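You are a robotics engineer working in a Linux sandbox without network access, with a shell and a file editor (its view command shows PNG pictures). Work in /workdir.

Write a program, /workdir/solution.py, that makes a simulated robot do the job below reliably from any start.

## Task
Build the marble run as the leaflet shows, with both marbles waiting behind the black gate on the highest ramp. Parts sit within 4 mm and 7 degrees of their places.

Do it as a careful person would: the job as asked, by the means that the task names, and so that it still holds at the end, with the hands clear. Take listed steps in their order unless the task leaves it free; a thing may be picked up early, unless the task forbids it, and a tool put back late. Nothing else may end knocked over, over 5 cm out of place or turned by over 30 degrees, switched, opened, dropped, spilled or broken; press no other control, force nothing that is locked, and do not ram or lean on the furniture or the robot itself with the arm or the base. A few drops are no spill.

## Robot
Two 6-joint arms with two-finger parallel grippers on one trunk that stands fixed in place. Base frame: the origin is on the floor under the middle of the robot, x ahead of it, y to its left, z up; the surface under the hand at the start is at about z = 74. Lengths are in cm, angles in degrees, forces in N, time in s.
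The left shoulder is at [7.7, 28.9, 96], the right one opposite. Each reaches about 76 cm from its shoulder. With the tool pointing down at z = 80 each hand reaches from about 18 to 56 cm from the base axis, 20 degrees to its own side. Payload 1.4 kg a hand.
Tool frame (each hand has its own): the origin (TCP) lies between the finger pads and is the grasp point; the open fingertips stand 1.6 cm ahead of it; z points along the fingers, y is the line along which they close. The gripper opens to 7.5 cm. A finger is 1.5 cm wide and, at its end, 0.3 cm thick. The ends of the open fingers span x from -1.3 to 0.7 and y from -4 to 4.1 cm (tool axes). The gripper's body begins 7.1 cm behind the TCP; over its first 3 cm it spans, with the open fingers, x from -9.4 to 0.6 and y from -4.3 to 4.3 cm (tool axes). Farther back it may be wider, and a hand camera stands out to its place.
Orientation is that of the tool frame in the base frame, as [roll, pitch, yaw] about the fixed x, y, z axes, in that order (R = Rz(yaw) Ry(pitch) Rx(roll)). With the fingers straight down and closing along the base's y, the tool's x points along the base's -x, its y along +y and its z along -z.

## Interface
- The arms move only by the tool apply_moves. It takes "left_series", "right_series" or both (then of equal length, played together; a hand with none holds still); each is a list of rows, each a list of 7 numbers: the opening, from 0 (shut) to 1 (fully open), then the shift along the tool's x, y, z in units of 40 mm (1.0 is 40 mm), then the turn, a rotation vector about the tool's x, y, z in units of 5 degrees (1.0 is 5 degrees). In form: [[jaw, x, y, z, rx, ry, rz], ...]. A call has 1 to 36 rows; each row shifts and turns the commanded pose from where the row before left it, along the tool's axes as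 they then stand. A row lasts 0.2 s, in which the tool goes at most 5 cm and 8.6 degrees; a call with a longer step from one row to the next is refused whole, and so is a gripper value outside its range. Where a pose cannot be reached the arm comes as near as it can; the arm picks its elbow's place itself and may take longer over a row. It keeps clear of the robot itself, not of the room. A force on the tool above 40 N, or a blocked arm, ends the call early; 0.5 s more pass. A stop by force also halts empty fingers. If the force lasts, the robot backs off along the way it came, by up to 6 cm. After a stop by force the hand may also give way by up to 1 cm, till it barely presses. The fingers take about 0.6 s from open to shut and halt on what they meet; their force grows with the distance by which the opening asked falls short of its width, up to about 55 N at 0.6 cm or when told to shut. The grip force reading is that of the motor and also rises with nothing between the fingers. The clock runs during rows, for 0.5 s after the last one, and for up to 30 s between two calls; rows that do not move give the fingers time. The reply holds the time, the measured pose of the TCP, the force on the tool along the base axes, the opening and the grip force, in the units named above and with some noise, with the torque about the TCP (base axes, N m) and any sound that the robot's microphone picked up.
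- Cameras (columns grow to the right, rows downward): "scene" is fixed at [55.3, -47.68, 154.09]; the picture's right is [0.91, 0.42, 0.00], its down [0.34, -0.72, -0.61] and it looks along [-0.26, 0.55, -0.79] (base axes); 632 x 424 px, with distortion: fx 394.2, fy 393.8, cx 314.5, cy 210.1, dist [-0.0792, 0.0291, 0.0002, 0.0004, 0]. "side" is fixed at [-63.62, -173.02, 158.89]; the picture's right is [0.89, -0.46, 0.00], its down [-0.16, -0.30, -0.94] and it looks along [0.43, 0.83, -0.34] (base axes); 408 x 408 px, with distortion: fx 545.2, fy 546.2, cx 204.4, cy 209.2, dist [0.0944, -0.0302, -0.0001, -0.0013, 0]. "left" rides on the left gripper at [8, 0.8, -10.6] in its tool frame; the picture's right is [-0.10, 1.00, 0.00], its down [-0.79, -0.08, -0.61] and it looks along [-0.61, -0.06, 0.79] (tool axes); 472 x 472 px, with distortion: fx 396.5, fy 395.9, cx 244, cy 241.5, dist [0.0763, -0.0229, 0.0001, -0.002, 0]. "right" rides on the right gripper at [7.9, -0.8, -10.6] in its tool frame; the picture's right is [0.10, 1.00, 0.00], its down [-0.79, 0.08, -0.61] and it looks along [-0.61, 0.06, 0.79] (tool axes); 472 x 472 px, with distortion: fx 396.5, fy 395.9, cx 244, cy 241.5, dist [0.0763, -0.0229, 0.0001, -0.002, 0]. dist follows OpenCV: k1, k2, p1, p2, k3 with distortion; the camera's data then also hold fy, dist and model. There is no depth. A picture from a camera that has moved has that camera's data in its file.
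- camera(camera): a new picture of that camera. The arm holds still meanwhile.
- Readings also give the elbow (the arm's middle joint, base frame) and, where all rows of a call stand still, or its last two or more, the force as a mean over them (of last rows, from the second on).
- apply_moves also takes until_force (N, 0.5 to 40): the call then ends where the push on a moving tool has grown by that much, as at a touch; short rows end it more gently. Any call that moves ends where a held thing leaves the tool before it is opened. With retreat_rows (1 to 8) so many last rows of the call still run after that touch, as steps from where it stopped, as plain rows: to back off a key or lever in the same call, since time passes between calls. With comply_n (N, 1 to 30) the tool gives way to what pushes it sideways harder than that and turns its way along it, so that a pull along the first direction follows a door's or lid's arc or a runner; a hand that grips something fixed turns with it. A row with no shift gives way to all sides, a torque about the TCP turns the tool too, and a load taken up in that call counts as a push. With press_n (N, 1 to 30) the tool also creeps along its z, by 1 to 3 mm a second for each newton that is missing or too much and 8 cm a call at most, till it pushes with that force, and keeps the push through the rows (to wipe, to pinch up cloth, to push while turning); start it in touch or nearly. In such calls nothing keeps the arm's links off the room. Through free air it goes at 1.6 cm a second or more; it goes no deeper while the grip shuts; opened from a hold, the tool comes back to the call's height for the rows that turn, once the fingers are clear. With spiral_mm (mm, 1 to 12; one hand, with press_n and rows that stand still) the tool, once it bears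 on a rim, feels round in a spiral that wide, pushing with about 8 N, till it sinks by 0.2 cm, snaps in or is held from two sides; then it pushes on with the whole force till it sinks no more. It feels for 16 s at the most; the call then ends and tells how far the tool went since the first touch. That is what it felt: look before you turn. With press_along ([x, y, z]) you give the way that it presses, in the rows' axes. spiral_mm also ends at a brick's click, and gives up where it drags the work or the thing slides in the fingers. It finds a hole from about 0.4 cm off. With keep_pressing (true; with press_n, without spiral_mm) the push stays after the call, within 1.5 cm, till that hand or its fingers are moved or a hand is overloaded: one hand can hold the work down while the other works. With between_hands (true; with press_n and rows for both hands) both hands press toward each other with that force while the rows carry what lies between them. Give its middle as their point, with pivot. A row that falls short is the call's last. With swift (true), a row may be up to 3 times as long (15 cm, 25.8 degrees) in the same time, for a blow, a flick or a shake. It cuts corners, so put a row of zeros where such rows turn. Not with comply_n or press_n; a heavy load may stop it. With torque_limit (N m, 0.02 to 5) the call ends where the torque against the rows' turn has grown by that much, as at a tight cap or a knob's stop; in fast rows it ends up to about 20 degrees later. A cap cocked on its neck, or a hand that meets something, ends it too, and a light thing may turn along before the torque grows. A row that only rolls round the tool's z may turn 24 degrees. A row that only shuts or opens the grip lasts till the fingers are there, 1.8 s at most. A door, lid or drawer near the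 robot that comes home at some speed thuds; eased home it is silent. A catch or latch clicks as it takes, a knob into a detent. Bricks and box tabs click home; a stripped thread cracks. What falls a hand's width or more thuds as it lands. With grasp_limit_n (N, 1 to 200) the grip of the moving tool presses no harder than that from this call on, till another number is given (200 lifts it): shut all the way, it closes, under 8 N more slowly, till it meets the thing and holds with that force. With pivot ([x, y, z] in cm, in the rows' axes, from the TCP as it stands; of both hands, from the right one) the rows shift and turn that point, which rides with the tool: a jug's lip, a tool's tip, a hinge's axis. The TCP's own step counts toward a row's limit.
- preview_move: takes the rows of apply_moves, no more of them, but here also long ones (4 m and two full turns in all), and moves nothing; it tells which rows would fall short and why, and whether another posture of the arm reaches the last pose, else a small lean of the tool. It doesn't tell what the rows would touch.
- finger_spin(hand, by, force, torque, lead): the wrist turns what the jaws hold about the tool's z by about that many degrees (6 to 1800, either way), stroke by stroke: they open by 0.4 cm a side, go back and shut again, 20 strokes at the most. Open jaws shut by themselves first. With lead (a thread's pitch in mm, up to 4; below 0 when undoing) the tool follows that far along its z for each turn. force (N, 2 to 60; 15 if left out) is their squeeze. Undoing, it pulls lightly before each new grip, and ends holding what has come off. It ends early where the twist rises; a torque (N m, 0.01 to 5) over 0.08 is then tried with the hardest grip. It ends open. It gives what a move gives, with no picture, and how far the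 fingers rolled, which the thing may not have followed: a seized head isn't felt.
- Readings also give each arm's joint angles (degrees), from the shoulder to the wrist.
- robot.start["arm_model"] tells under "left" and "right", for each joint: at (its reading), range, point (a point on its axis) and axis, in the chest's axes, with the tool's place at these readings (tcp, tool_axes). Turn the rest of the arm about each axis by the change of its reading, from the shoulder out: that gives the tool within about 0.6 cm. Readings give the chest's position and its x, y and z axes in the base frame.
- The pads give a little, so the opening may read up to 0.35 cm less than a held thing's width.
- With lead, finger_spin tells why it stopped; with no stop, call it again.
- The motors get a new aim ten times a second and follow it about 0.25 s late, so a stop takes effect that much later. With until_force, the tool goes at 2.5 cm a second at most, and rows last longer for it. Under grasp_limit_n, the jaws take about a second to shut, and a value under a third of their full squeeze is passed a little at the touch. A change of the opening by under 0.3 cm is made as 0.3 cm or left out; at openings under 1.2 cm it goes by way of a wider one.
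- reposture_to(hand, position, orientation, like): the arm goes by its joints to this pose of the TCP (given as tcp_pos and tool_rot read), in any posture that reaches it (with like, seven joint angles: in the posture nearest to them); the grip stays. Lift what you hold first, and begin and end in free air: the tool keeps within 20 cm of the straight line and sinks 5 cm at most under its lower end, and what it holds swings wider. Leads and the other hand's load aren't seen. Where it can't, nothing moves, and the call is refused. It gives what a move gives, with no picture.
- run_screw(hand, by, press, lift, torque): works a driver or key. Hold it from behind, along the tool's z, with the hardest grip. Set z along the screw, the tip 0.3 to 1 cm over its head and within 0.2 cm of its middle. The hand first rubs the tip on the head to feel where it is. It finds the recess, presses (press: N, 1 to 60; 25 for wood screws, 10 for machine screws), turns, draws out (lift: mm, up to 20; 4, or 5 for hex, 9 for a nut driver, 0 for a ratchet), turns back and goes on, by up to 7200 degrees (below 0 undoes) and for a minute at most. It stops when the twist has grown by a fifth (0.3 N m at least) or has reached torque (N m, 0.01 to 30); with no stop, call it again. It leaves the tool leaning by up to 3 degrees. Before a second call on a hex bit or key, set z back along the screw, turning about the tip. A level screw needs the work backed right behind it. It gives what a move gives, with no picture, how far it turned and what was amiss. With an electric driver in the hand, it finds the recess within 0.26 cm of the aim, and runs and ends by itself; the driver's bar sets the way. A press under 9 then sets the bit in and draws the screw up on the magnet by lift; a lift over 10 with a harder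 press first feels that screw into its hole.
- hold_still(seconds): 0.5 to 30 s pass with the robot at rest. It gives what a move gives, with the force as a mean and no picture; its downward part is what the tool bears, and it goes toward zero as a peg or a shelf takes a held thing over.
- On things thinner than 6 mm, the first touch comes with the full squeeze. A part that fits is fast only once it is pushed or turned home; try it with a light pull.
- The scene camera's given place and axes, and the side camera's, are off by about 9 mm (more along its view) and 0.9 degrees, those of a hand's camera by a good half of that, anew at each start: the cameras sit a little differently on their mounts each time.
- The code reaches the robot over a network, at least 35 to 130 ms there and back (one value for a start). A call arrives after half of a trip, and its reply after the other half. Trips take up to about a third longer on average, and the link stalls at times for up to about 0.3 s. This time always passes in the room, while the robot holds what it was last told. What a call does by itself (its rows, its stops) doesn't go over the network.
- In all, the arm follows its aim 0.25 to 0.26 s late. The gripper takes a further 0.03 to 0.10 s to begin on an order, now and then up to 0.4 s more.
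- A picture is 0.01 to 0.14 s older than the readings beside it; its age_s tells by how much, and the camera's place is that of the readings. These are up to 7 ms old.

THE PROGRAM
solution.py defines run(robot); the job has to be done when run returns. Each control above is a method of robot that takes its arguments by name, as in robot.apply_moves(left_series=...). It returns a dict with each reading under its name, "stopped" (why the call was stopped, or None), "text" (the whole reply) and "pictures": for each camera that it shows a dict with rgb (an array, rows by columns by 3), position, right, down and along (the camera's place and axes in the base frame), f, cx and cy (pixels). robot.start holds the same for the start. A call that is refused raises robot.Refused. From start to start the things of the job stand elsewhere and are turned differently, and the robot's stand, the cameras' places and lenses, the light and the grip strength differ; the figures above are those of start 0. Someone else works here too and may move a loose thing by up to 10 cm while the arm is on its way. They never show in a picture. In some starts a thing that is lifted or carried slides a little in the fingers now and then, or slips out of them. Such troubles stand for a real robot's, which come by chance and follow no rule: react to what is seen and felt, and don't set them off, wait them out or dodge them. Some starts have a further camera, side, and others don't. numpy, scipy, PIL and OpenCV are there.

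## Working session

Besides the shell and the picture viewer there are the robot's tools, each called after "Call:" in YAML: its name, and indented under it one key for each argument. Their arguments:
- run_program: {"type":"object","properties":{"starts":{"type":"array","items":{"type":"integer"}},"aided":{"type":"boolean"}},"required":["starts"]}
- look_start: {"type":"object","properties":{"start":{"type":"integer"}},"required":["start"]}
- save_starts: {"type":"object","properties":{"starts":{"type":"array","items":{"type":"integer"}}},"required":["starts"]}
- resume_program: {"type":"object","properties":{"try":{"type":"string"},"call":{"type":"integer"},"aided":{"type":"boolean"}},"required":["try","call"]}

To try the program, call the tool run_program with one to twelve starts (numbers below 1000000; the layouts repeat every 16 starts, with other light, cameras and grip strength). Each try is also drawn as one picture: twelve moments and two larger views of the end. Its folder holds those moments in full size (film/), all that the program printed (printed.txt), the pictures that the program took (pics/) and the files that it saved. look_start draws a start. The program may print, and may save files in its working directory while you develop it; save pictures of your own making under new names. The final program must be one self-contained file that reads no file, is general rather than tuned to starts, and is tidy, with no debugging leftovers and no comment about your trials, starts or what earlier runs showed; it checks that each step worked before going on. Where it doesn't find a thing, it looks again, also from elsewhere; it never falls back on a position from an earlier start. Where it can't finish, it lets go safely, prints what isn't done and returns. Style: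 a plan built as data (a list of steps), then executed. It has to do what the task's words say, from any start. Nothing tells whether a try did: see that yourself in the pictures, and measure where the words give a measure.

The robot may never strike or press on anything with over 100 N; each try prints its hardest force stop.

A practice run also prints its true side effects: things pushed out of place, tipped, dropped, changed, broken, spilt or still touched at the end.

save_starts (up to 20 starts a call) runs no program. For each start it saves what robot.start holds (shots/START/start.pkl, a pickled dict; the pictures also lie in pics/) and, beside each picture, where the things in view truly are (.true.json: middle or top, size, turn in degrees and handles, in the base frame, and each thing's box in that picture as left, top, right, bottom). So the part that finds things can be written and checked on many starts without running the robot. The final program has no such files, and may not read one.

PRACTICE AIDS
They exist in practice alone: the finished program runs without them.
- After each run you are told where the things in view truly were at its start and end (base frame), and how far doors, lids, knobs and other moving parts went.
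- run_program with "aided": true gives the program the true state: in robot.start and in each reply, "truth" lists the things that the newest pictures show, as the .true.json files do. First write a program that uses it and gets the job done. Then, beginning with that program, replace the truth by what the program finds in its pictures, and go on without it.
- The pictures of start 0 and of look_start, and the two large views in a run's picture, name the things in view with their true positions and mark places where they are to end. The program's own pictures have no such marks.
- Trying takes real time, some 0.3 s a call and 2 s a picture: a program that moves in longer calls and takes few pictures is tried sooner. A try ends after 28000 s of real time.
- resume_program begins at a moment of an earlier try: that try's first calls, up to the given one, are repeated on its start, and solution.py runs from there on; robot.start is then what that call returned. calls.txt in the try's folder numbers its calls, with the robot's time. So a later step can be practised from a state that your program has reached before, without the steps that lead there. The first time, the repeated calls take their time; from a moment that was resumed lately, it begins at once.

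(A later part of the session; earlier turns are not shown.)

View /workdir/tmp/m.png

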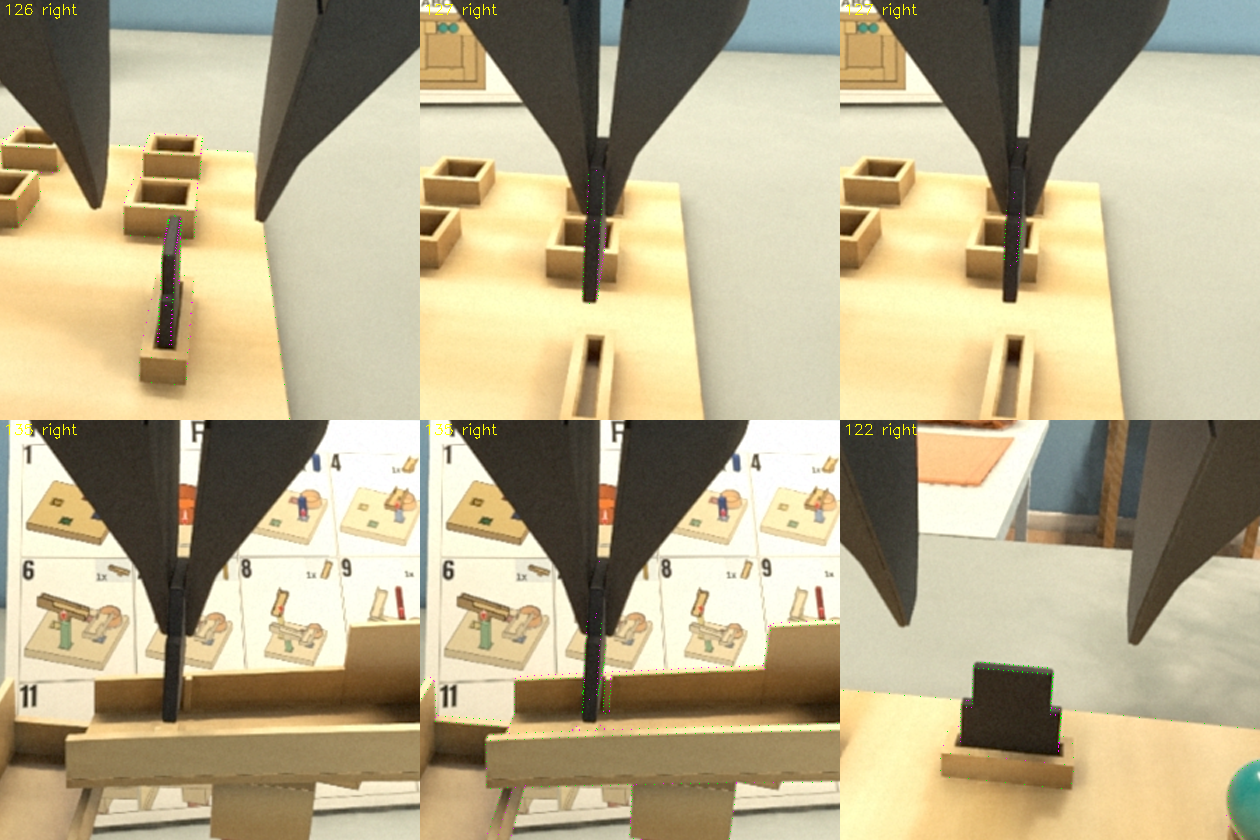

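```bash
cd /workdir && for r in 029_start8 029_start10 030_start3 031_start6 031_start15 029_start9; do echo == $r; ./lg $r "WORK gate" | head -12 | cut -c1-170 | grep -v "WORK\|loose"; done
```

```text
== 029_start8
[374c 135p 100s] route gate [41.41 -30.74 76.85] ['take right .5 [.2 . 4.2] [-.3 . -.9]', 'put right 1.1 [.2 . 4.2] [-.3 . -.9]']
[383c 137p 101s] grip right 0 2.28
[385c 138p 101s] held by right .89/49 [.05 -.04 -.03 .05 -.36 .22]
[385c 138p 101s] route gate [41.07 -30.66 81.27] ['put right 1.4 [.3 . 4.1] [-.3 . -.9]']
[392c 141p 103s] lined up h 1.83 [-.02 -.03 -.29 .62 -.07] bias [. . .] TRUE [-1.83 6.03 18.6] yaw -180 tilt 1 err [.03 -.07 -.05]
[396c 142p 103s] pressed to .27: h .47 F [1. 1.1 -.3] slid [. -. .] TRUE [-1.81 5.93 17.2] yaw -180 tilt 0 err [.05 -.09 -.04]
[399c 143p 104s] pressed to -.40: h .09 F [1.2 1.1 .2] slid [. -. .] TRUE [-1.81 5.93 16.8] yaw -180 tilt 0 err [.04 -.07 -.05]
[400c 143p 104s] grip right 6.0 5.98
== 029_start10
[467c 175p 112s] route gate [30.59 -39.23 76.76] ['take right .2 [. . 4.2] [-.2 . -1.]', 'put right .4 [. . 4.2] [-.2 . -1.]']
[475c 177p 113s] grip right 0 2.28
[477c 178p 113s] held by right .84/47 [.03 . -.04 -.01 -.09 .02]
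[477c 178p 117s] route gate [30.18 -40.37 80.73] ['pass left 4.6 [. -.6 1.] [. 1. -.]', 'pass right 4.2 [. . 4.2] [-.2 . -1.]', 'put right .4 [. . 4.2] [-.2 . -1.]']
[480c 179p 118s] held by right .68/47 [. . -. -.03 .06 .07]
[482c 180p 118s] held by left .86/67 [-.49 -.82 -.06 -.04 -.13 .33]
[482c 180p 118s] TROUBLE the left arm cannot reach that far
[483c 180p 118s] grip right 0 2.28
== 030_start3
[422c 142p 37s] route gate [46.71 -30.15 76.75] ['take right .6 [.4 . 4.1] [-.5 . -.9]', 'pass left 5.4 [-.1 . -.4] [.2 . 1.]', 'pass right 4.9 [1. . 3.4] [-.9 . -.3]', '
[430c 144p 37s] grip right 0 2.27
[432c 145p 38s] held by right .74/46 [.08 -. .05 . -4.33 -.01]
[432c 145p 39s] route gate [46.15 -29.5 80.98] ['pass left 4.9 [.4 . -.4] [-.2 . 1.]', 'pass right 5.2 [1. . 3.4] [-.9 . -.3]', 'put right 3.2 [1. . 3.4] [-.9 . -.3]']
[435c 146p 39s] held by right .96/46 [.02 -. -.03 .02 3.58 -.03]
[436c 146p 39s] resync left
[438c 147p 40s] held by left .83/105 [-.08 -.25 .05 .25 .33 -.22]
[442c 148p 40s] held by left .88/92 [.05 -. -.05 .23 .09 .2]
== 031_start6
[788c 300p 177s] route gate [42.07 -40.09 76.79] ['take right .6 [-.5 . 4.1] [.3 . -.9]', 'put right .6 [-.5 . 4.1] [.3 . -.9]']
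[797c 302p 178s] grip right 0 2.29
[799c 303p 178s] held by right .96/85 [. .01 -. -.04 .48 .]
[799c 303p 178s] route gate [41.09 -40.08 81.15] ['put right .4 [-.5 -. 4.2] [.4 -. -.9]']
[810c 308p 181s] lined up h 2.21 [-.01 -. .83 -1.05 -.08] bias [. . .] TRUE [-1.71 6.04 19.1] yaw -178 tilt 3 err [-.06 -.05 -.15]
[814c 309p 182s] pressed to .27: h .29 F [1.2 -.2 -.6] slid [.05 -.04 -1.72] TRUE [-1.75 5.82 17.2] yaw -178 tilt 3 err [-.06 -.07 -.2]
[817c 310p 182s] pressed to -.40: h .07 F [-5.3 -2.9 -4.] slid [-. -. -.] TRUE [-1.85 6.02 16.9] yaw -178 tilt 2 err [-.06 -.1 -.12]
[818c 310p 182s] grip right 6.0 5.98
== 031_start15
[399c 138p 124s] route gate [42.41 -35.54 76.76] ['take right 1.8 [. .5 3.4] [. -.6 -.8]', 'put right 1.7 [. .5 3.4] [. -.6 -.8]']
[400c 138p 124s] resync left
[408c 140p 125s] grip right 0 .31
[410c 141p 125s] held by right .52/77 [-.06 .01 .03 -.33 -.41 .1]
[410c 141p 125s] route gate [42.31 -35.3 81.21] ['put right 1.8 [-. .5 3.3] [-. -.6 -.8]']
[434c 152p 131s] lined up h 1.85 [-.06 -.03 1.54 -6.32 .43] bias [. . .] TRUE [-1.83 5.05 18.6] yaw 0 tilt 1 err [.02 1.3 -.1]
[438c 153p 132s] pressed to .27: h 1.66 F [2.1 2.3 .6] slid [-. -. .] TRUE [-1.9 5.26 18.2] yaw 0 tilt 7 err [.07 1.16 .07]
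[446c 157p 134s] lined up h 2.06 [.02 . .12 .43 .15] bias [-.1 -.02 .] TRUE [-1.85 4.95 18.8] yaw 0 tilt 7 err [.03 .98 -.07]
== 029_start9
[332c 118p 102s] route gate [28.77 -30.46 76.75] ['take right .2 [-.2 . 4.2] [. . -1.]', 'pass left 4.6 [1.2 . 1.] [-1. . -.]', 'pass right 5.4 [. .5 3.4] [. -.6 -.8]', '
[339c 120p 103s] grip right 0 2.3
[341c 121p 103s] held by right .91/77 [-.04 .01 .01 -.11 1.04 -.01]
[341c 121p 106s] route gate [28.65 -29.94 81.54] ['pass left 4.4 [1.2 . 1.] [-1. . -.]', 'pass right 5.4 [. .5 3.4] [. -.6 -.8]', 'put right 1.5 [. .5 3.4] [. -.6 -.8]']
[343c 122p 106s] held by right .89/77 [-.01 .01 .02 -.13 .08 -.01]
[345c 123p 107s] held by left .76/120 [.27 -.19 .24 -.93 .41 -.03]
[348c 124p 107s] held by left .81/115 [.23 .05 -.03 -.91 .21 -.17]
[351c 124p 107s] grip left 0 2.98
```

```bash
cd /workdir && ./lg 031_start6 "WORK green" | head -70 | cut -c1-190
```

```text
[135c 50p 62s] WORK green post
[135c 50p 64s] route green post [48.96 -31.13 79.62] ['take right 1.9 [.2 . 4.] [-.5 . -.9]', 'put right .6 [.2 . 4.] [-.5 . -.9]']
[138c 51p 64s] loose green post [48.56 -31.13 79.6] .77/36 [.01 -.08 .05 1.42 .24 1.17]
[142c 52p 65s] loose green post [48.51 -31.21 79.55] .89/36 [.01 -.07 .01 1.37 .21 1.21]
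[147c 52p 65s] grip right 0 1.92
[149c 53p 65s] held by right .78/35 [-.04 .01 -.05 .06 1.08 -.03]
[149c 53p 65s] WORK green post
[149c 53p 66s] route green post [48.43 -31.28 83.91] ['put right .6 [.2 -. 4.] [-.5 . -.9]']
[161c 58p 68s] lined up h 2.59 [.03 .01 .08 .38 .06] bias [. . .] TRUE [-1.05 -5.72 5.4] yaw -90 tilt 5 err [-.06 -.31 -.12]
[165c 59p 68s] pressed to 1.10: h 2.03 F [-4.3 -2.1 -2.1] slid [-. -. -.] TRUE [-1.11 -5.8 4.8] yaw -90 tilt 3 err [-.03 -.3 -.08]
[171c 62p 70s] lined up h 2.72 [.04 -.01 .08 -.1 .03] bias [-.08 .06 .] TRUE [-1.11 -5.8 5.5] yaw -90 tilt 4 err [-.04 -.3 -.08]
[175c 63p 70s] pressed to 1.10: h 1.89 F [-1.9 -1.6 -1.] slid [-.05 .05 -.56] TRUE [-.89 -5.84 4.7] yaw -90 tilt 4 err [-.06 -.3 -.11]
[178c 64p 70s] pressed to -.40: h 1.93 F [-4. -1.2 -1.3] slid [. -. .] TRUE [-.97 -5.78 4.8] yaw -91 tilt 2 err [-.04 -.34 -.17]
[186c 68p 72s] lined up h 2.72 [-.01 .02 .32 .16 .12] bias [-.07 .05 -.17] TRUE [-1.13 -5.66 5.4] yaw -90 tilt 6 err [-.05 -.41 -.14]
[190c 69p 72s] pressed to 1.10: h 2.08 F [-3.5 -2. -1.5] slid [-.06 .03 -1.62] TRUE [-.99 -5.64 4.8] yaw -90 tilt 4 err [-.06 -.37 -.19]
[194c 71p 73s] lined up h 2.81 [.01 .02 .03 -.25 .21] bias [.08 -.06 -.] TRUE [-1.15 -5.52 5.6] yaw -90 tilt 4 err [-.11 -.34 -.09]
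[198c 72p 73s] pressed to 1.10: h 1.94 F [-4.5 -1.8 -1.1] slid [. -. .] TRUE [-.99 -5.64 4.8] yaw -90 tilt 3 err [-.01 -.3 -.16]
[214c 80p 76s] lined up h 2.72 [.03 -. -.66 -.68 .02] bias [-.16 .12 .] TRUE [-1.15 -5.52 5.5] yaw -90 tilt 6 err [. -.6 -.08]
[218c 81p 76s] pressed to 1.10: h 2.06 F [-6.1 -2.4 -1.4] slid [.05 -.02 .24] TRUE [-.91 -5.7 4.7] yaw -90 tilt 7 err [-.06 -.69 .05]
[230c 87p 80s] lined up h 2.90 [-.03 -.02 .15 -.06 -.03] bias [.15 -.13 -.] TRUE [-1.29 -5.04 5.6] yaw -90 tilt 9 err [-.05 -.75 -.]
[234c 88p 81s] pressed to 1.10: h 2.09 F [-4.7 -2.3 -2.] slid [. -. .] TRUE [-1.13 -5.16 4.8] yaw -90 tilt 8 err [.01 -.76 -.]
[257c 99p 85s] lined up h 5.16 [.01 .02 2.14 2.67 .97] bias [. -. -.] TRUE [-1.73 -6.46 8.5] yaw -91 tilt 5 err [-.01 .31 -.67]
[261c 100p 85s] pressed to 1.10: h 1.42 F [-4. -1.8 -1.9] slid [-. . -.] TRUE [-.95 -6.42 4.8] yaw -90 tilt 4 err [-.06 .23 -.68]
[264c 101p 86s] pressed to -.40: h 1.46 F [-4.7 -2.2 -.5] slid [-. . -.] TRUE [-1.09 -6.44 4.8] yaw -90 tilt 4 err [-.07 .25 -.64]
[267c 102p 86s] pressed to -.90: h 1.55 F [-3.8 -1.8 .4] slid [.09 -.08 -.37] TRUE [-1.15 -6.52 4.8] yaw -90 tilt 4 err [-.04 .16 -.55]
[281c 109p 89s] lined up h 2.68 [-.02 -.02 .32 -.19 .01] bias [-.28 -.1 .] TRUE [-.89 -6.34 5.9] yaw -90 tilt 3 err [-.07 .26 -.52]
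[285c 110p 89s] pressed to 1.10: h 1.57 F [-3.5 -2.2 -1.8] slid [. . .] TRUE [-.45 -6.42 4.8] yaw -90 tilt 3 err [-.1 .24 -.54]
[288c 111p 89s] pressed to -.40: h 1.57 F [-1.9 -1.4 -.9] slid [. -. .] TRUE [-.64 -6.66 4.8] yaw -91 tilt 4 err [-.07 .24 -.54]
[291c 112p 90s] pressed to -.90: h 1.71 F [-6.1 -2.3 -.5] slid [.06 -.03 -.17] TRUE [-.86 -6.62 4.9] yaw -91 tilt 4 err [-.02 .07 -.49]
[293c 113p 90s] TROUBLE the green post does not go in
[295c 113p 90s] grip right 0 1.92
[295c 113p 90s] WORK green post
[295c 113p 91s] route green post [38.69 -.45 84.35] ['put right 1.7 [-. .2 4.6] [-. -.6 -.8]']
[315c 123p 94s] lined up h 3.37 [-.02 -. 1.33 .22 -.35] bias [. . .] TRUE [-1.41 -6.2 6.] yaw -89 tilt 2 err [-.06 .18 .07]
[319c 124p 95s] pressed to 1.10: h 2.11 F [-4.4 -2.4 .7] slid [. . .] TRUE [-.97 -6.28 4.8] yaw -90 tilt 5 err [-.11 .19 .01]
[325c 127p 95s] lined up h 2.92 [-.04 -.01 .31 .04 -.1] bias [-.05 -.09 .] TRUE [-1.13 -6.16 5.6] yaw -89 tilt 3 err [-.1 .23 .02]
[329c 128p 96s] pressed to 1.10: h 2.12 F [-6.4 -2.3 -.1] slid [. . .] TRUE [-.99 -6.14 4.8] yaw -90 tilt 5 err [-.05 .22 .02]
[341c 134p 97s] lined up h 2.88 [-.02 -.02 .06 -.31 -.02] bias [.06 .08 -.] TRUE [-1.27 -6.18 5.5] yaw -90 tilt 3 err [-.14 .21 .08]
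[345c 135p 98s] pressed to 1.10: h 2.12 F [1.1 .4 .1] slid [. . .] TRUE [-1.11 -6.3 4.8] yaw -90 tilt 4 err [-.07 .24 .02]
[359c 142p 100s] lined up h 2.94 [.01 -.02 .43 .05 -.13] bias [-.14 -.15 .] TRUE [-1.05 -6.22 5.5] yaw -89 tilt 4 err [-.05 .25 .14]
[363c 143p 100s] pressed to 1.10: h 2.36 F [-4.9 -2.2 .1] slid [. -. .] TRUE [-1.19 -6.24 4.9] yaw -90 tilt 5 err [-.02 .29 .16]
[371c 147p 101s] lined up h 2.61 [.02 .04 .27 -.2 -.05] bias [.13 .15 -.] TRUE [-1.25 -6.32 5.2] yaw -89 tilt 4 err [-.11 .31 .11]
[375c 148p 102s] pressed to 1.10: h 2.23 F [-7. -2.7 -1.5] slid [. -. .] TRUE [-1.17 -6.38 4.8] yaw -90 tilt 6 err [-.03 .29 .13]
[379c 150p 102s] lined up h 2.64 [-.02 -.02 -.01 -.07 .03] bias [. . -.] TRUE [-1.11 -6.3 5.2] yaw -90 tilt 4 err [-.1 .32 .14]
[383c 151p 102s] pressed to 1.10: h 2.32 F [-6.7 -2.8 -1.2] slid [. -. .] TRUE [-1.19 -6.24 4.9] yaw -90 tilt 6 err [-.1 .32 .12]
[391c 155p 103s] lined up h 2.87 [-.02 -.02 -.04 -.04 -.2] bias [-.12 -.28 .] TRUE [-.99 -6.14 5.4] yaw -89 tilt 4 err [-.03 .33 .17]
[395c 156p 104s] pressed to 1.10: h 2.35 F [-6.5 -2. -.7] slid [. -. .] TRUE [-1.13 -6.16 4.9] yaw -90 tilt 5 err [-.07 .33 .15]
[405c 161p 105s] lined up h 2.65 [.02 -.02 .24 -.24 -.2] bias [.21 .21 -.] TRUE [-1.39 -6.34 5.2] yaw -89 tilt 4 err [-.12 .29 .15]
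[409c 162p 106s] pressed to 1.10: h 2.57 F [-7.7 -3.1 -1.1] slid [. -. .] TRUE [-1.75 -6.32 5.1] yaw -90 tilt 5 err [-.08 .32 .17]
[411c 163p 106s] TROUBLE the green post does not go in
[413c 163p 106s] grip right 0 1.92
[413c 163p 106s] WORK green post
[413c 163p 109s] route green post [38.26 -.78 84.48] ['put right 3.7 [. .2 4.] [. -.6 -.8]']
[423c 168p 110s] lined up h 2.65 [. .01 .09 -.27 -.24] bias [. . .] TRUE [-1.11 -6.3 5.2] yaw -89 tilt 4 err [-.09 .34 .15]
[427c 169p 111s] pressed to 1.10: h 2.15 F [-3.7 -1.4 -1.2] slid [. -. .] TRUE [-1.03 -6.36 4.8] yaw -90 tilt 6 err [-.04 .33 .05]
[447c 179p 114s] lined up h 2.70 [.02 .01 .28 -.17 -.21] bias [-.04 -.09 .] TRUE [-1.05 -6.22 5.3] yaw -89 tilt 4 err [-.07 .29 .1]
[451c 180p 114s] pressed to 1.10: h 2.13 F [-4.7 -2.3 -.1] slid [. -. .] TRUE [-.91 -6.2 4.7] yaw -90 tilt 6 err [-.03 .28 .13]
[474c 191p 117s] lined up h 2.77 [-. -.05 .38 -.09 -.15] bias [.04 .09 -.] TRUE [-1.25 -6.32 5.3] yaw -89 tilt 4 err [-.12 .24 .16]
[478c 192p 118s] pressed to 1.10: h 2.15 F [-6.6 -2.3 -.3] slid [. -. .] TRUE [-1.11 -6.3 4.7] yaw -91 tilt 6 err [-.04 .27 .15]
[492c 199p 120s] lined up h 2.35 [.02 -.02 .31 -.04 -.21] bias [-.05 -.19 .] TRUE [-.91 -6.2 4.9] yaw -89 tilt 4 err [-.04 .29 .15]
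[496c 200p 121s] pressed to 1.10: h 2.14 F [-4.8 -2.1 -1.1] slid [. -. .] TRUE [-.91 -6.2 4.7] yaw -90 tilt 5 err [-.02 .31 .14]
[502c 203p 122s] lined up h 2.31 [.01 .02 .44 -.02 -.11] bias [.1 .17 -.] TRUE [-1.17 -6.38 4.9] yaw -90 tilt 4 err [-.09 .29 .11]
[506c 204p 122s] pressed to 1.10: h 2.19 F [-7. -1.7 -.4] slid [. . .] TRUE [-1.14 -6.66 4.8] yaw -90 tilt 6 err [-.07 .32 .09]
[514c 208p 123s] lined up h 2.50 [-.03 -.03 .11 -.1 -.16] bias [. . -.] TRUE [-1.11 -6.3 5.1] yaw -89 tilt 4 err [-.08 .3 .09]
[518c 209p 124s] pressed to 1.10: h 2.16 F [1.1 -.5 .7] slid [. -. .] TRUE [-1.03 -6.36 4.7] yaw -90 tilt 5 err [-.06 .33 .16]
[532c 216p 126s] lined up h 2.77 [.04 .01 .05 -.14 -.01] bias [-.18 -.24 .] TRUE [-.91 -6.2 5.4] yaw -90 tilt 4 err [. .3 .07]
[536c 217p 126s] pressed to 1.10: h 2.24 F [-5.5 -1.8 -.2] slid [-. -. -.] TRUE [-.69 -6.24 4.9] yaw -90 tilt 5 err [-.08 .28 .03]
[544c 221p 128s] lined up h 2.51 [.03 . .02 -.14 -.04] bias [.14 .26 -.] TRUE [-1.31 -6.4 5.1] yaw -90 tilt 4 err [-.1 .28 .11]
[548c 222p 128s] pressed to 1.10: h 2.27 F [-4.7 -2.8 .2] slid [. -. .] TRUE [-1.31 -6.4 4.9] yaw -90 tilt 5 err [-.07 .25 .07]
[550c 223p 128s] TROUBLE the green post does not go in
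```

```bash
cd /workdir && python3 view.py 031_start6 4 0.75 51:all 52:all 53 58 59 60 134 135
```

```text
51; right; green+yello+red p+marbl+post +gate 0.48/619; green 0.77/36; yello 0.84/119; red p 0.92/132; gate 0.64/101
52; right; green+yello+red p+marbl+post +gate 0.56/579; green 0.89/36
53; right; green 0.77/35
58; right; green 0.59/62; base+blue +ramp+cup 0.75/468
59; right; green 0.65/50; base+blue +ramp+cup 0.74/419
60; right; green 0.62/57; base+blue +ramp+cup 0.72/505
134; right; green 0.84/28; base+blue +ramp+cup 0.73/280
135; right; green 0.84/28; base+blue +ramp+cup 0.73/264
```

View /workdir/tmp/m.png

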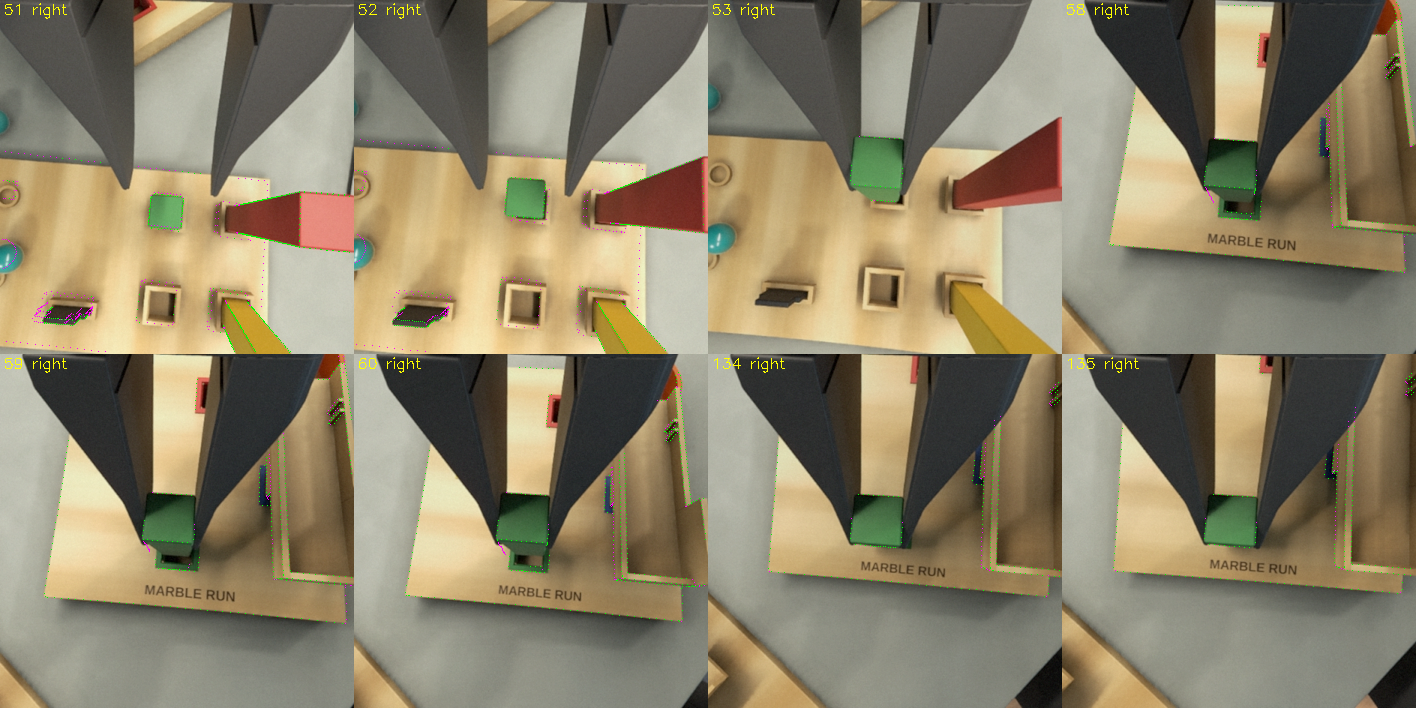

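```bash
cd /workdir && sed -n 1,420p src/b_vision.py
```

```text
# ---------------------------------------------------------------- vision

WOOD = (1.23, 1.0, 0.68)            # the colour of the base in neutral light


def ramp_up(x, low, high):
    return np.clip((x - low) / (high - low), 0, 1)


def tint_of(rgb, name):
    """How surely (0 to 1) white-balanced pixels have the named colour."""
    total = rgb.sum(axis=-1) + 12
    r, g, b = np.moveaxis(rgb, -1, 0) / total
    if name == 'red':
        return ramp_up(r - g, 0.13, 0.22) * ramp_up(r - g - 4.5 * (g - b), -0.08, 0.06)
    if name == 'orange':
        return (ramp_up(r - g - (g - b), 0.03, 0.10)
                * ramp_up(r - g - 5.5 * (g - b), 0.06, -0.06))
    if name == 'yellow':
        return (ramp_up(g - b, 0.15, 0.22) * ramp_up((g - b) - (r - g), 0.02, 0.10)
                * ramp_up(r - g, -0.04, 0.0))
    if name == 'green':
        return ramp_up(g - r, 0.05, 0.12) * ramp_up(g - b - 0.3 * (g - r), -0.01, 0.04)
    if name == 'teal':
        return (ramp_up(np.minimum(g, b) - r, 0.08, 0.16)
                * ramp_up(np.abs(g - b) - 0.4 * (g - r), 0.04, -0.01))
    if name == 'blue':
        return ramp_up(b - g, 0.07, 0.13) * ramp_up(b - g - 0.9 * (g - r), -0.03, 0.03)
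    if name == 'wood':
        return ramp_up(r - b, 0.05, 0.10) * ramp_up((g - b) - (r - g), -0.10, -0.04)
    if name == 'white':
        return ramp_up(r - b, 0.14, 0.07) * ramp_up(total, 150, 260)
    darkest = {'black': 200, 'grey': 320}[name]         # grey is black with the light on it
    return ramp_up(total, darkest + 100, darkest) * ramp_up(np.abs(r - b) - 14 / total, 0.17, 0.08)


class Picture:
    """A camera picture; eye is the camera's pose (right, down, along) in the room."""

    def __init__(self, data, wood=WOOD):
        rgb = np.asarray(data['rgb'], np.float32)
        self.size = np.array(rgb.shape[1::-1])
        self.raw = cv2.GaussianBlur(rgb, (0, 0), 0.6)
        self.balance(wood)
        self.focal = np.array([data['f'], data.get('fy', data['f'])])
        self.centre = np.array([data['cx'], data['cy']])
        self.dist = np.asarray(data.get('dist', np.zeros(5)), float)
        axes = Rotation.from_matrix(np.c_[data['right'], data['down'], data['along']])
        self.eye = pose(data['position'], axes.as_matrix())
        self.arm = None
        self.hiders = []                    # shapes of the robot itself, with their poses
        self.mask = np.zeros(rgb.shape[:2], np.float32)         # 1 on the camera's own fingers

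    def balance(self, wood):
        """Take out the colour cast of a camera that shows the base in the given colour."""
        self.rgb, self.sweeps = self.raw * np.float32(np.divide(WOOD, wood)), {}

    def pixels(self, points):
        """Pixels of points given in the camera's frame."""
        xy = points[..., :2] / np.maximum(points[..., 2:], 0.5)
        x, y = xy[..., 0], xy[..., 1]
        k1, k2, p1, p2, _ = self.dist
        r2 = np.minimum(x * x + y * y, 1.3)
        grow = 1 + r2 * (k1 + k2 * r2)
        bent = np.stack([x * grow + 2 * p1 * x * y + p2 * (r2 + 2 * x * x),
                         y * grow + 2 * p2 * x * y + p1 * (r2 + 2 * y * y)], axis=-1)
        return bent * self.focal + self.centre

    def project(self, points):
        return self.pixels(apply(inverse(self.eye), points))

    def shows(self, points):
        ahead = apply(inverse(self.eye), points)
        return self.inside(self.pixels(ahead)) & (ahead[..., 2] > 2)

    def blank(self, solids, place):
        """Mask the camera's own hand, with a few pixels to spare."""
        for solid in solids:
            dots = [np.linspace(a, b, 4) for a, b in itertools.combinations(solid.corners, 2)]
            pixels = self.project(apply(place, np.concatenate(dots)))
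            cv2.fillConvexPoly(self.mask, cv2.convexHull(np.rint(pixels).astype(np.int32)), 1)
        self.mask = cv2.dilate(self.mask, np.ones((9, 9)))

    def masks(self, points):
        """Which points, given in the camera's frame, lie behind the masked hand."""
        return (self.sample(self.pixels(points), self.mask) > 0.5) & (points[:, 2] > 16)

    def straightened(self, shrink):
        """The picture and its mask made smaller and free of distortion, and their camera matrix."""
        (fx, fy), (cx, cy) = self.focal, self.centre
        matrix = np.array([[fx, 0, cx], [0, fy, cy], [0, 0, 1]])
        small = np.diag([1 / shrink, 1 / shrink, 1]) @ matrix
        size = tuple(int(n / shrink) for n in self.size)
        grid = cv2.initUndistortRectifyMap(matrix, self.dist, None, small, size, cv2.CV_32FC1)
        soft = cv2.GaussianBlur(self.rgb, (0, 0), 0.45 * shrink) if shrink > 1.2 else self.rgb
        return (cv2.remap(soft, *grid, cv2.INTER_LINEAR, borderMode=cv2.BORDER_REPLICATE),
                cv2.remap(self.mask, *grid, cv2.INTER_LINEAR), small)

    def inside(self, pixels, border=2):
        return ((pixels >= border) & (pixels <= self.size - 1 - border)).all(axis=-1)

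    def sample(self, pixels, image=None):
        grid = np.asarray(pixels, np.float32)
        rows = grid.reshape(len(grid), -1, 2)
        values = cv2.remap(self.rgb if image is None else image, rows, None, cv2.INTER_LINEAR,
                           borderMode=cv2.BORDER_REPLICATE)
        return values.reshape(grid.shape[:-1] + values.shape[2:])


class Shape:
    """A body made of solids, with sample points along its edges.

    Each sample has a place, a tangent, the normals of the two faces that meet there, a
    kind and the body's colour there. A faint edge shows only where it is part of the outline.
    """
    OUTER, INNER, FAINT = range(3)

    def __init__(self, solids=(), tint='', step=0.25, rounding=0.0):
        self.solids, self.step, self.rounding = [], step, rounding
        self.rows, self.kinds, self.tints = np.zeros((0, 4, 3)), np.zeros(0, int), np.zeros(0, 'U8')
        self.add(solids, tint)

    def add_samples(self, rows, kind, tint):
        rows = np.asarray(rows, float).reshape(-1, 4, 3)
        self.rows = np.concatenate([self.rows, rows])
        self.kinds = np.r_[self.kinds, np.full(len(rows), kind)]
        self.tints = np.r_[self.tints, np.full(len(rows), tint, 'U8')]

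    def along(self, a, b):
        a, b = a + self.rounding * unit(b - a), b + self.rounding * unit(a - b)
        count = max(1, round(np.linalg.norm(b - a) / self.step))
        return a + np.outer((np.arange(count) + 0.5) / count, b - a)

    def add(self, solids, tint):
        self.solids += solids
        quadrants = np.array([(-1, -1), (1, -1), (-1, 1), (1, 1)])
        for solid in solids:
            for a, b, n1, n2 in solid.edges():
                points = self.along(a, b)
                probes = points[:, None] + 0.02 * quadrants @ [n1, n2]
                filled = np.any([s.distance(probes) < 0 for s in self.solids], axis=0)
                for point, fill in zip(points, filled):
                    if fill.sum() == 1:
                        self.add_samples([point, unit(b - a), n1, n2], self.OUTER, tint)
                    elif fill.sum() == 3:
                        s1, s2 = quadrants[fill.argmin()]
                        self.add_samples([point, unit(b - a), s1 * n1, s2 * n2], self.INNER, tint)

    def add_circle(self, radius, z, up, out, kind, tint, at=(0, 0)):
        """The round edge between a face that looks up or down and one that looks out or in."""
        for point in circle(radius, z, round(2 * np.pi * radius / self.step), at):
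            away = unit(point - (*at, z))
            self.add_samples([point, np.cross(EZ, away), up * EZ, out * away], kind, tint)

    def add_square(self, half, z, up, out, kind, tint, at=(0, 0)):
        for away in (EX, EY, -EX, -EY):
            middle, side = (*at, z) + half * away, np.cross(EZ, away)
            for point in self.along(middle - 0.95 * half * side, middle + 0.95 * half * side):
                self.add_samples([point, side, up * EZ, out * away], kind, tint)

    def samples(self, eye):
        return self.rows, self.kinds, self.tints

    def hides(self, eye, points):
        hidden = np.zeros(len(points), bool)
        rays = unit(points - eye)
        for solid in self.solids:
            to = solid.middle - eye
            near = np.flatnonzero(to @ to - (rays @ to) ** 2 < solid.radius ** 2)
            if len(near):
                hidden[near] |= solid.blocks(eye, points[near])
        return hidden


class Round(Shape):
    """A ball, or a drum of some height about the z axis: its outline goes with the viewpoint."""

    def __init__(self, radius, height, tint, step):
        super().__init__(step=step)
        self.radius, self.height, self.tint = radius, height, tint
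        if height:
            rings = [circle(radius, z) for z in (0, height)]
        else:
            rings = [circle(radius * math.cos(a), radius * math.sin(a), 8)
                     for a in np.radians([-70, -25, 25, 70])]
        self.solids = [Solid(np.concatenate(rings))]

    def samples(self, eye):
        toward = eye * (1, 1, 0) if self.height else eye
        near = min(self.radius / max(np.linalg.norm(toward), 1e-6), 1)
        ahead = unit(toward)
        side = unit(np.cross(ahead, EZ + 1e-6))
        if self.height:
            heights = self.along(0 * EZ, self.height * EZ)
            sides = np.repeat([side, -side], len(heights), axis=0)
            middles = np.tile(heights, (2, 1))
        else:
            ring = circle(1, 0, round(2 * np.pi * self.radius / self.step))
            sides, middles = ring[:, :2] @ [side, np.cross(ahead, side)], 0
        out = near * ahead + math.sqrt(1 - near ** 2) * sides
        rows = np.stack([middles + self.radius * out, np.cross(ahead, sides), out, out], axis=1)
        return (np.concatenate([self.rows, rows]), np.r_[self.kinds, [self.OUTER] * len(rows)],
                np.r_[self.tints, [self.tint] * len(rows)])


def tint_fit(name, rim, within, beyond):
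    """How well the colours on the two sides of an edge suit a body of that colour."""
    outer = within * (1 - {'wood': 0, 'black': 0.4, 'grey': 0.4}.get(name, 0.8) * beyond)
    return 0.08 + 0.92 * np.where(rim, outer, np.minimum(within, beyond))


class Outline:
    """The edges of a shape that a picture shows when the shape has a given pose to its camera."""

    def __init__(self, picture, shape, seen, hiders=(), whole_view=False):
        self.picture = picture
        eye = inverse(seen)[:3, 3]
        rows, kinds, tints = shape.samples(eye)
        point, tangent, n1, n2 = np.moveaxis(rows, 1, 0)
        ahead, ray = apply(seen, point), unit(point - eye)
        self.whole = ~shape.hides(eye, point + 0.03 * (n1 + n2))
        self.whole &= (kinds != Shape.FAINT) | (dot(ray, n1) * dot(ray, n2) < 0)
        keep = (picture.inside(picture.pixels(ahead)) & ~picture.masks(ahead)) | whole_view
        keep &= self.whole & (ahead[:, 2] > 2) & (np.abs(dot(ray, tangent)) < 0.98)
        for other, other_seen in hiders:
            to_other = inverse(other_seen) @ seen
            keep[keep] = ~other.hides(apply(to_other, eye),
                                      apply(to_other, (point + 0.08 * (n1 + n2))[keep]))
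        point, tangent, n1, n2 = np.moveaxis(rows[keep], 1, 0)
        ray, self.kinds, self.tints = ray[keep], kinds[keep], tints[keep]
        across = unit(np.cross(ray, tangent))
        across *= np.sign(dot(across, n1 + n2) + 1e-9)[:, None]
        self.rim = (np.maximum(dot(ray, n1), dot(ray, n2)) > -0.02) & (self.kinds != Shape.INNER)
        rounding = shape.rounding * (self.kinds == Shape.OUTER) * (dot(n1, n2) < 0.5)
        bulge = np.where(self.rim[:, None], across, unit(n1 + n2))
        self.points = point + rounding[:, None] * (bulge - n1 - n2)
        self.pixels, along, out = (picture.pixels(apply(seen, self.points + 0.01 * way))
                                   for way in (0, tangent, across))
        normal = unit(along - self.pixels)[:, ::-1] * (1, -1)
        self.normals = normal * np.sign(dot(normal, out - self.pixels) + 1e-12)[:, None]
        # Of two faces that both show, the one that looks more upward is the brighter.
        up = (picture.eye @ seen)[2, :3]
        side = np.sign(dot(n1 - n2, across)) * np.where(self.kinds == Shape.INNER, -1, 1)
        lift = (n1 - n2) @ up
        self.plain = np.isin(self.tints, ('', 'wood', 'white'))
        self.brighter = np.where(self.plain & ~self.rim & (np.abs(lift) > 0.6), side * np.sign(lift), 0)
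        self.brighter[self.rim & (self.tints == 'white')] = -1
        self.brighter[self.rim & (self.tints == 'black')] = 1
        self.weights = np.where(self.kinds == Shape.INNER, 0.4, 1.0)
        self.weights[~self.rim & (self.tints == 'black')] = 0.15
        lit = np.max([(normal @ up > 0.5) & (dot(ray, normal) < 0) for normal in (n1, n2)], axis=0)
        self.tints = np.where(lit & (self.tints == 'black'), 'grey', self.tints)
        # A marble's rim mirrors its surroundings; its own colour shows only farther in.
        self.insets = [2, 4]
        if 'teal' in self.tints:
            self.insets += [7, max(7, round(0.55 * picture.focal[0] / seen[2, 3]))]
        self.filled = 1.0           # how well a body of one colour has that all round its outline

    def __len__(self):
        return len(self.points)

    def search(self, reach):
        """Find the steps in the picture up to reach pixels to either side of each sample."""
        def shifted(values, by):
            first = values.shape[1] // 2 - reach + by
            return values[:, first:first + 2 * reach + 1]

        extra = max(self.insets)
        steps = np.arange(-reach - extra, reach + extra + 1)
        line = self.pixels[:, None] + steps[:, None] * self.normals[:, None]
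        run = 1.5 * self.normals[:, None, ::-1] * (1, -1)
        left, middle, right = (self.picture.sample(line + k * run) for k in (-1, 0, 1))
        colour = (left + middle + right) / 3
        slope = (colour[:, 2:] - colour[:, :-2]) / 2
        size = np.sqrt((slope ** 2).mean(axis=2))
        askew = np.sqrt((shifted((right - left) / 3, 0) ** 2).mean(axis=2))
        before, here, after = (shifted(size, by) for by in (-1, 0, 1))
        peak = (here > before) & (here >= after)
        self.offsets = steps[extra:-extra] + peak * (after - before) / (4 * here - 2 * (before + after) + 1e-6)
        floor = 1.2 + 0.016 * shifted(colour, 0).mean(axis=2)
        strength = peak * here ** 2 / (here ** 2 + floor ** 2 + 4 * askew ** 2)
        strength *= self.picture.inside(shifted(line, 0), 1)
        rising = np.sign(shifted(slope, 0).sum(axis=2))
        strength *= np.where(rising * self.brighter[:, None] < 0, 0.3, 1)
        filled = np.zeros(len(self))
        for name in set(self.tints) - {''}:
            mine = self.tints == name
            tint, rim = tint_of(colour[mine], name), self.rim[mine, None]
            shaded = 0.8 * ramp_up(colour[mine].sum(axis=2), 90, 50) * ~self.plain[mine, None]
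            own = np.maximum(tint, shaded)
            within = np.max([shifted(own, -k) for k in self.insets], axis=0)
            beyond = np.where(rim, np.minimum(shifted(tint, 2), shifted(tint, 4)), shifted(own, 3))
            strength[mine] *= tint_fit(name, rim, within, beyond)
            filled[mine] = within[:, reach]
        if not self.plain.any() and self.rim.any():
            sides = np.rint(np.arctan2(*self.normals[self.rim].T) * 2 / np.pi).astype(int) % 4
            share = 1 / np.maximum(np.bincount(sides), 10)[sides]
            self.filled = ramp_up(np.average(filled[self.rim], weights=share), 0.4, 0.75)
        self.strength = strength

    def shifts(self, seen):
        """How far each sample has moved across its edge, in pixels, at another pose."""
        moved = self.picture.pixels(apply(seen, self.points)) - self.pixels
        return dot(moved, self.normals)


class Fit:
    """Poses of shapes fitted to the edges in pictures.

    views is a list of (picture, shape, hiders); seen(x) gives, for parameters x, each shape's
    pose in its camera's frame. The parameters start at zero and have the given spread.
    """

    def __init__(self, views, seen, spread, tries=1500):
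        self.views, self.seen = views, seen
        self.spread = np.asarray(spread, float)
        self.x = np.zeros(len(self.spread))
        self.match, self.count, self.share, self.score = 0.0, 0, 0.0, 0.0
        self.cover = np.diag(self.spread ** 2)
        if self.trace(None):
            if tries:
                self.x = self.explore(tries)
            for reach in (5, 3):
                if self.trace(reach):
                    self.x = self.x + self.settle(np.zeros(len(self.x)), (1.5, 1.0, 0.8, 0.8, 0.8))
            if self.trace(3):
                self.judge()

    def trace(self, reach):
        now = self.seen(self.x)
        self.outlines = [Outline(picture, shape, seen, hiders)
                         for (picture, shape, hiders), seen in zip(self.views, now)]
        if sum(map(len, self.outlines)) < 8:
            return False
        columns = []
        for step in np.diag(self.spread * 1e-3):
            moved = self.seen(self.x + step)
            columns.append(np.concatenate([o.shifts(m) for o, m in zip(self.outlines, moved)]))
        self.slopes = np.array(columns).T * 1e3              # pixels for each spread
        if reach is None:
            usual = np.percentile(np.linalg.norm(self.slopes, axis=1), 85)
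            reach = int(np.clip(2.5 * usual, 4, 45))
        shown = [o for o in self.outlines if len(o)]
        for outline in shown:
            outline.search(reach)
        self.reach = reach
        self.offsets, self.strength, self.weights = (
            np.concatenate([getattr(o, name) for o in shown])
            for name in ('offsets', 'strength', 'weights'))
        return True

    def nearness(self, z, width):
        miss = self.offsets - (self.slopes @ z)[:, None]
        return self.strength * np.exp(-0.5 * (miss / width) ** 2)

    def settle(self, z, widths):
        """Least squares toward the nearest strong edges; z is in units of the spread."""
        start = self.x / self.spread
        for width in widths:
            near = self.nearness(z, width) ** 2
            total = near.sum(axis=1) + 1e-9
            aim = (near * self.offsets).sum(axis=1) / total
            weight = self.weights * total / (total + 0.1) / (2 * width ** 2)
            self.firmness = (self.slopes.T * weight) @ self.slopes + np.eye(len(z))
            z = np.linalg.solve(self.firmness, self.slopes.T @ (weight * aim) - start)
        return z * self.spread

    def explore(self, tries):
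        """The best of many random poses within the spread, each narrowed down."""
        random = np.random.default_rng(0)
        some = random.permutation(len(self.slopes))[:260]
        slopes, strength = self.slopes[some], self.strength[some] * self.weights[some, None]
        rows = np.arange(len(some))
        crowd = random.normal(size=(tries, len(self.x)))
        crowd[0] = 0
        widths = [w for w in (5.0, 3.0, 1.8, 1.1) if w <= max(self.reach / 5, 1.1)]
        for width in widths:
            bell = np.exp(-0.5 * (np.arange(-12, 13) / width) ** 2) - 1
            field = ndimage.grey_dilation(strength, structure=bell[None], mode='constant')
            field = np.pad(np.maximum(field, 0), ((0, 0), (1, 1)))
            field[:, 1:-1] -= 0.7 * field[:, 1:-1].mean(axis=1, keepdims=True)
            firm = slopes.T @ slopes / len(some) / width ** 2 + 3 * np.eye(len(self.x))
            scatter = np.linalg.cholesky(np.linalg.inv(firm)).T * 0.5
            for _ in range(2):
                index = np.clip(np.rint(crowd @ slopes.T) + self.reach + 1, 0, field.shape[1] - 1)
                score = field[rows, index.astype(int)].mean(axis=1) - 0.003 * (crowd ** 2).sum(axis=1)
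                best = self.distinct(crowd[np.argsort(-score)[:200]], slopes, width, 24)
                crowd = np.repeat(best, tries // 40, axis=0)
                crowd = np.r_[best, crowd + random.normal(size=crowd.shape) @ scatter]
        ends = [self.settle(z, (2.0, 1.5, 1.0, 1.0)) / self.spread for z in best[:10]]
        scores = [np.average(self.nearness(z, 0.9).max(axis=1), weights=self.weights)
                  - 0.003 * z @ z for z in ends]
        return ends[int(np.argmax(scores))] * self.spread

    @staticmethod
    def distinct(crowd, slopes, width, count):
        shifts = crowd @ slopes[:60].T
        free, chosen = np.ones(len(crowd), bool), []
        while free.any() and len(chosen) < count:
            chosen.append(free.argmax())
            free &= ((shifts - shifts[chosen[-1]]) ** 2).mean(axis=1) > (0.7 * width) ** 2
        return crowd[chosen]

    def judge(self):
        near = self.nearness(np.zeros(len(self.x)), 1.0).max(axis=1)
        near *= np.concatenate([np.full(len(o), o.filled) for o in self.outlines])
        self.match, self.count = np.average(near, weights=self.weights), len(near)
        self.score = float(self.weights @ (near - 0.25))
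        self.share = self.count / max(1, sum(o.whole.sum() for o in self.outlines))
        ends = np.cumsum([len(o) for o in self.outlines])
        self.hits = np.split(near, ends[:-1])
        self.settle(np.zeros(len(self.x)), (0.8,))
        self.cover = np.linalg.inv(self.firmness) * np.outer(self.spread, self.spread)

    @property
    def breadth(self):
        """How wide, in cm, the first shape looks where it is narrowest; a sliver may be a shadow."""
        outline, distance = self.outlines[0], self.seen(self.x)[0][2, 3]
        return min(cv2.minAreaRect(np.float32(outline.pixels))[1]) * distance / outline.picture.focal[0]
```

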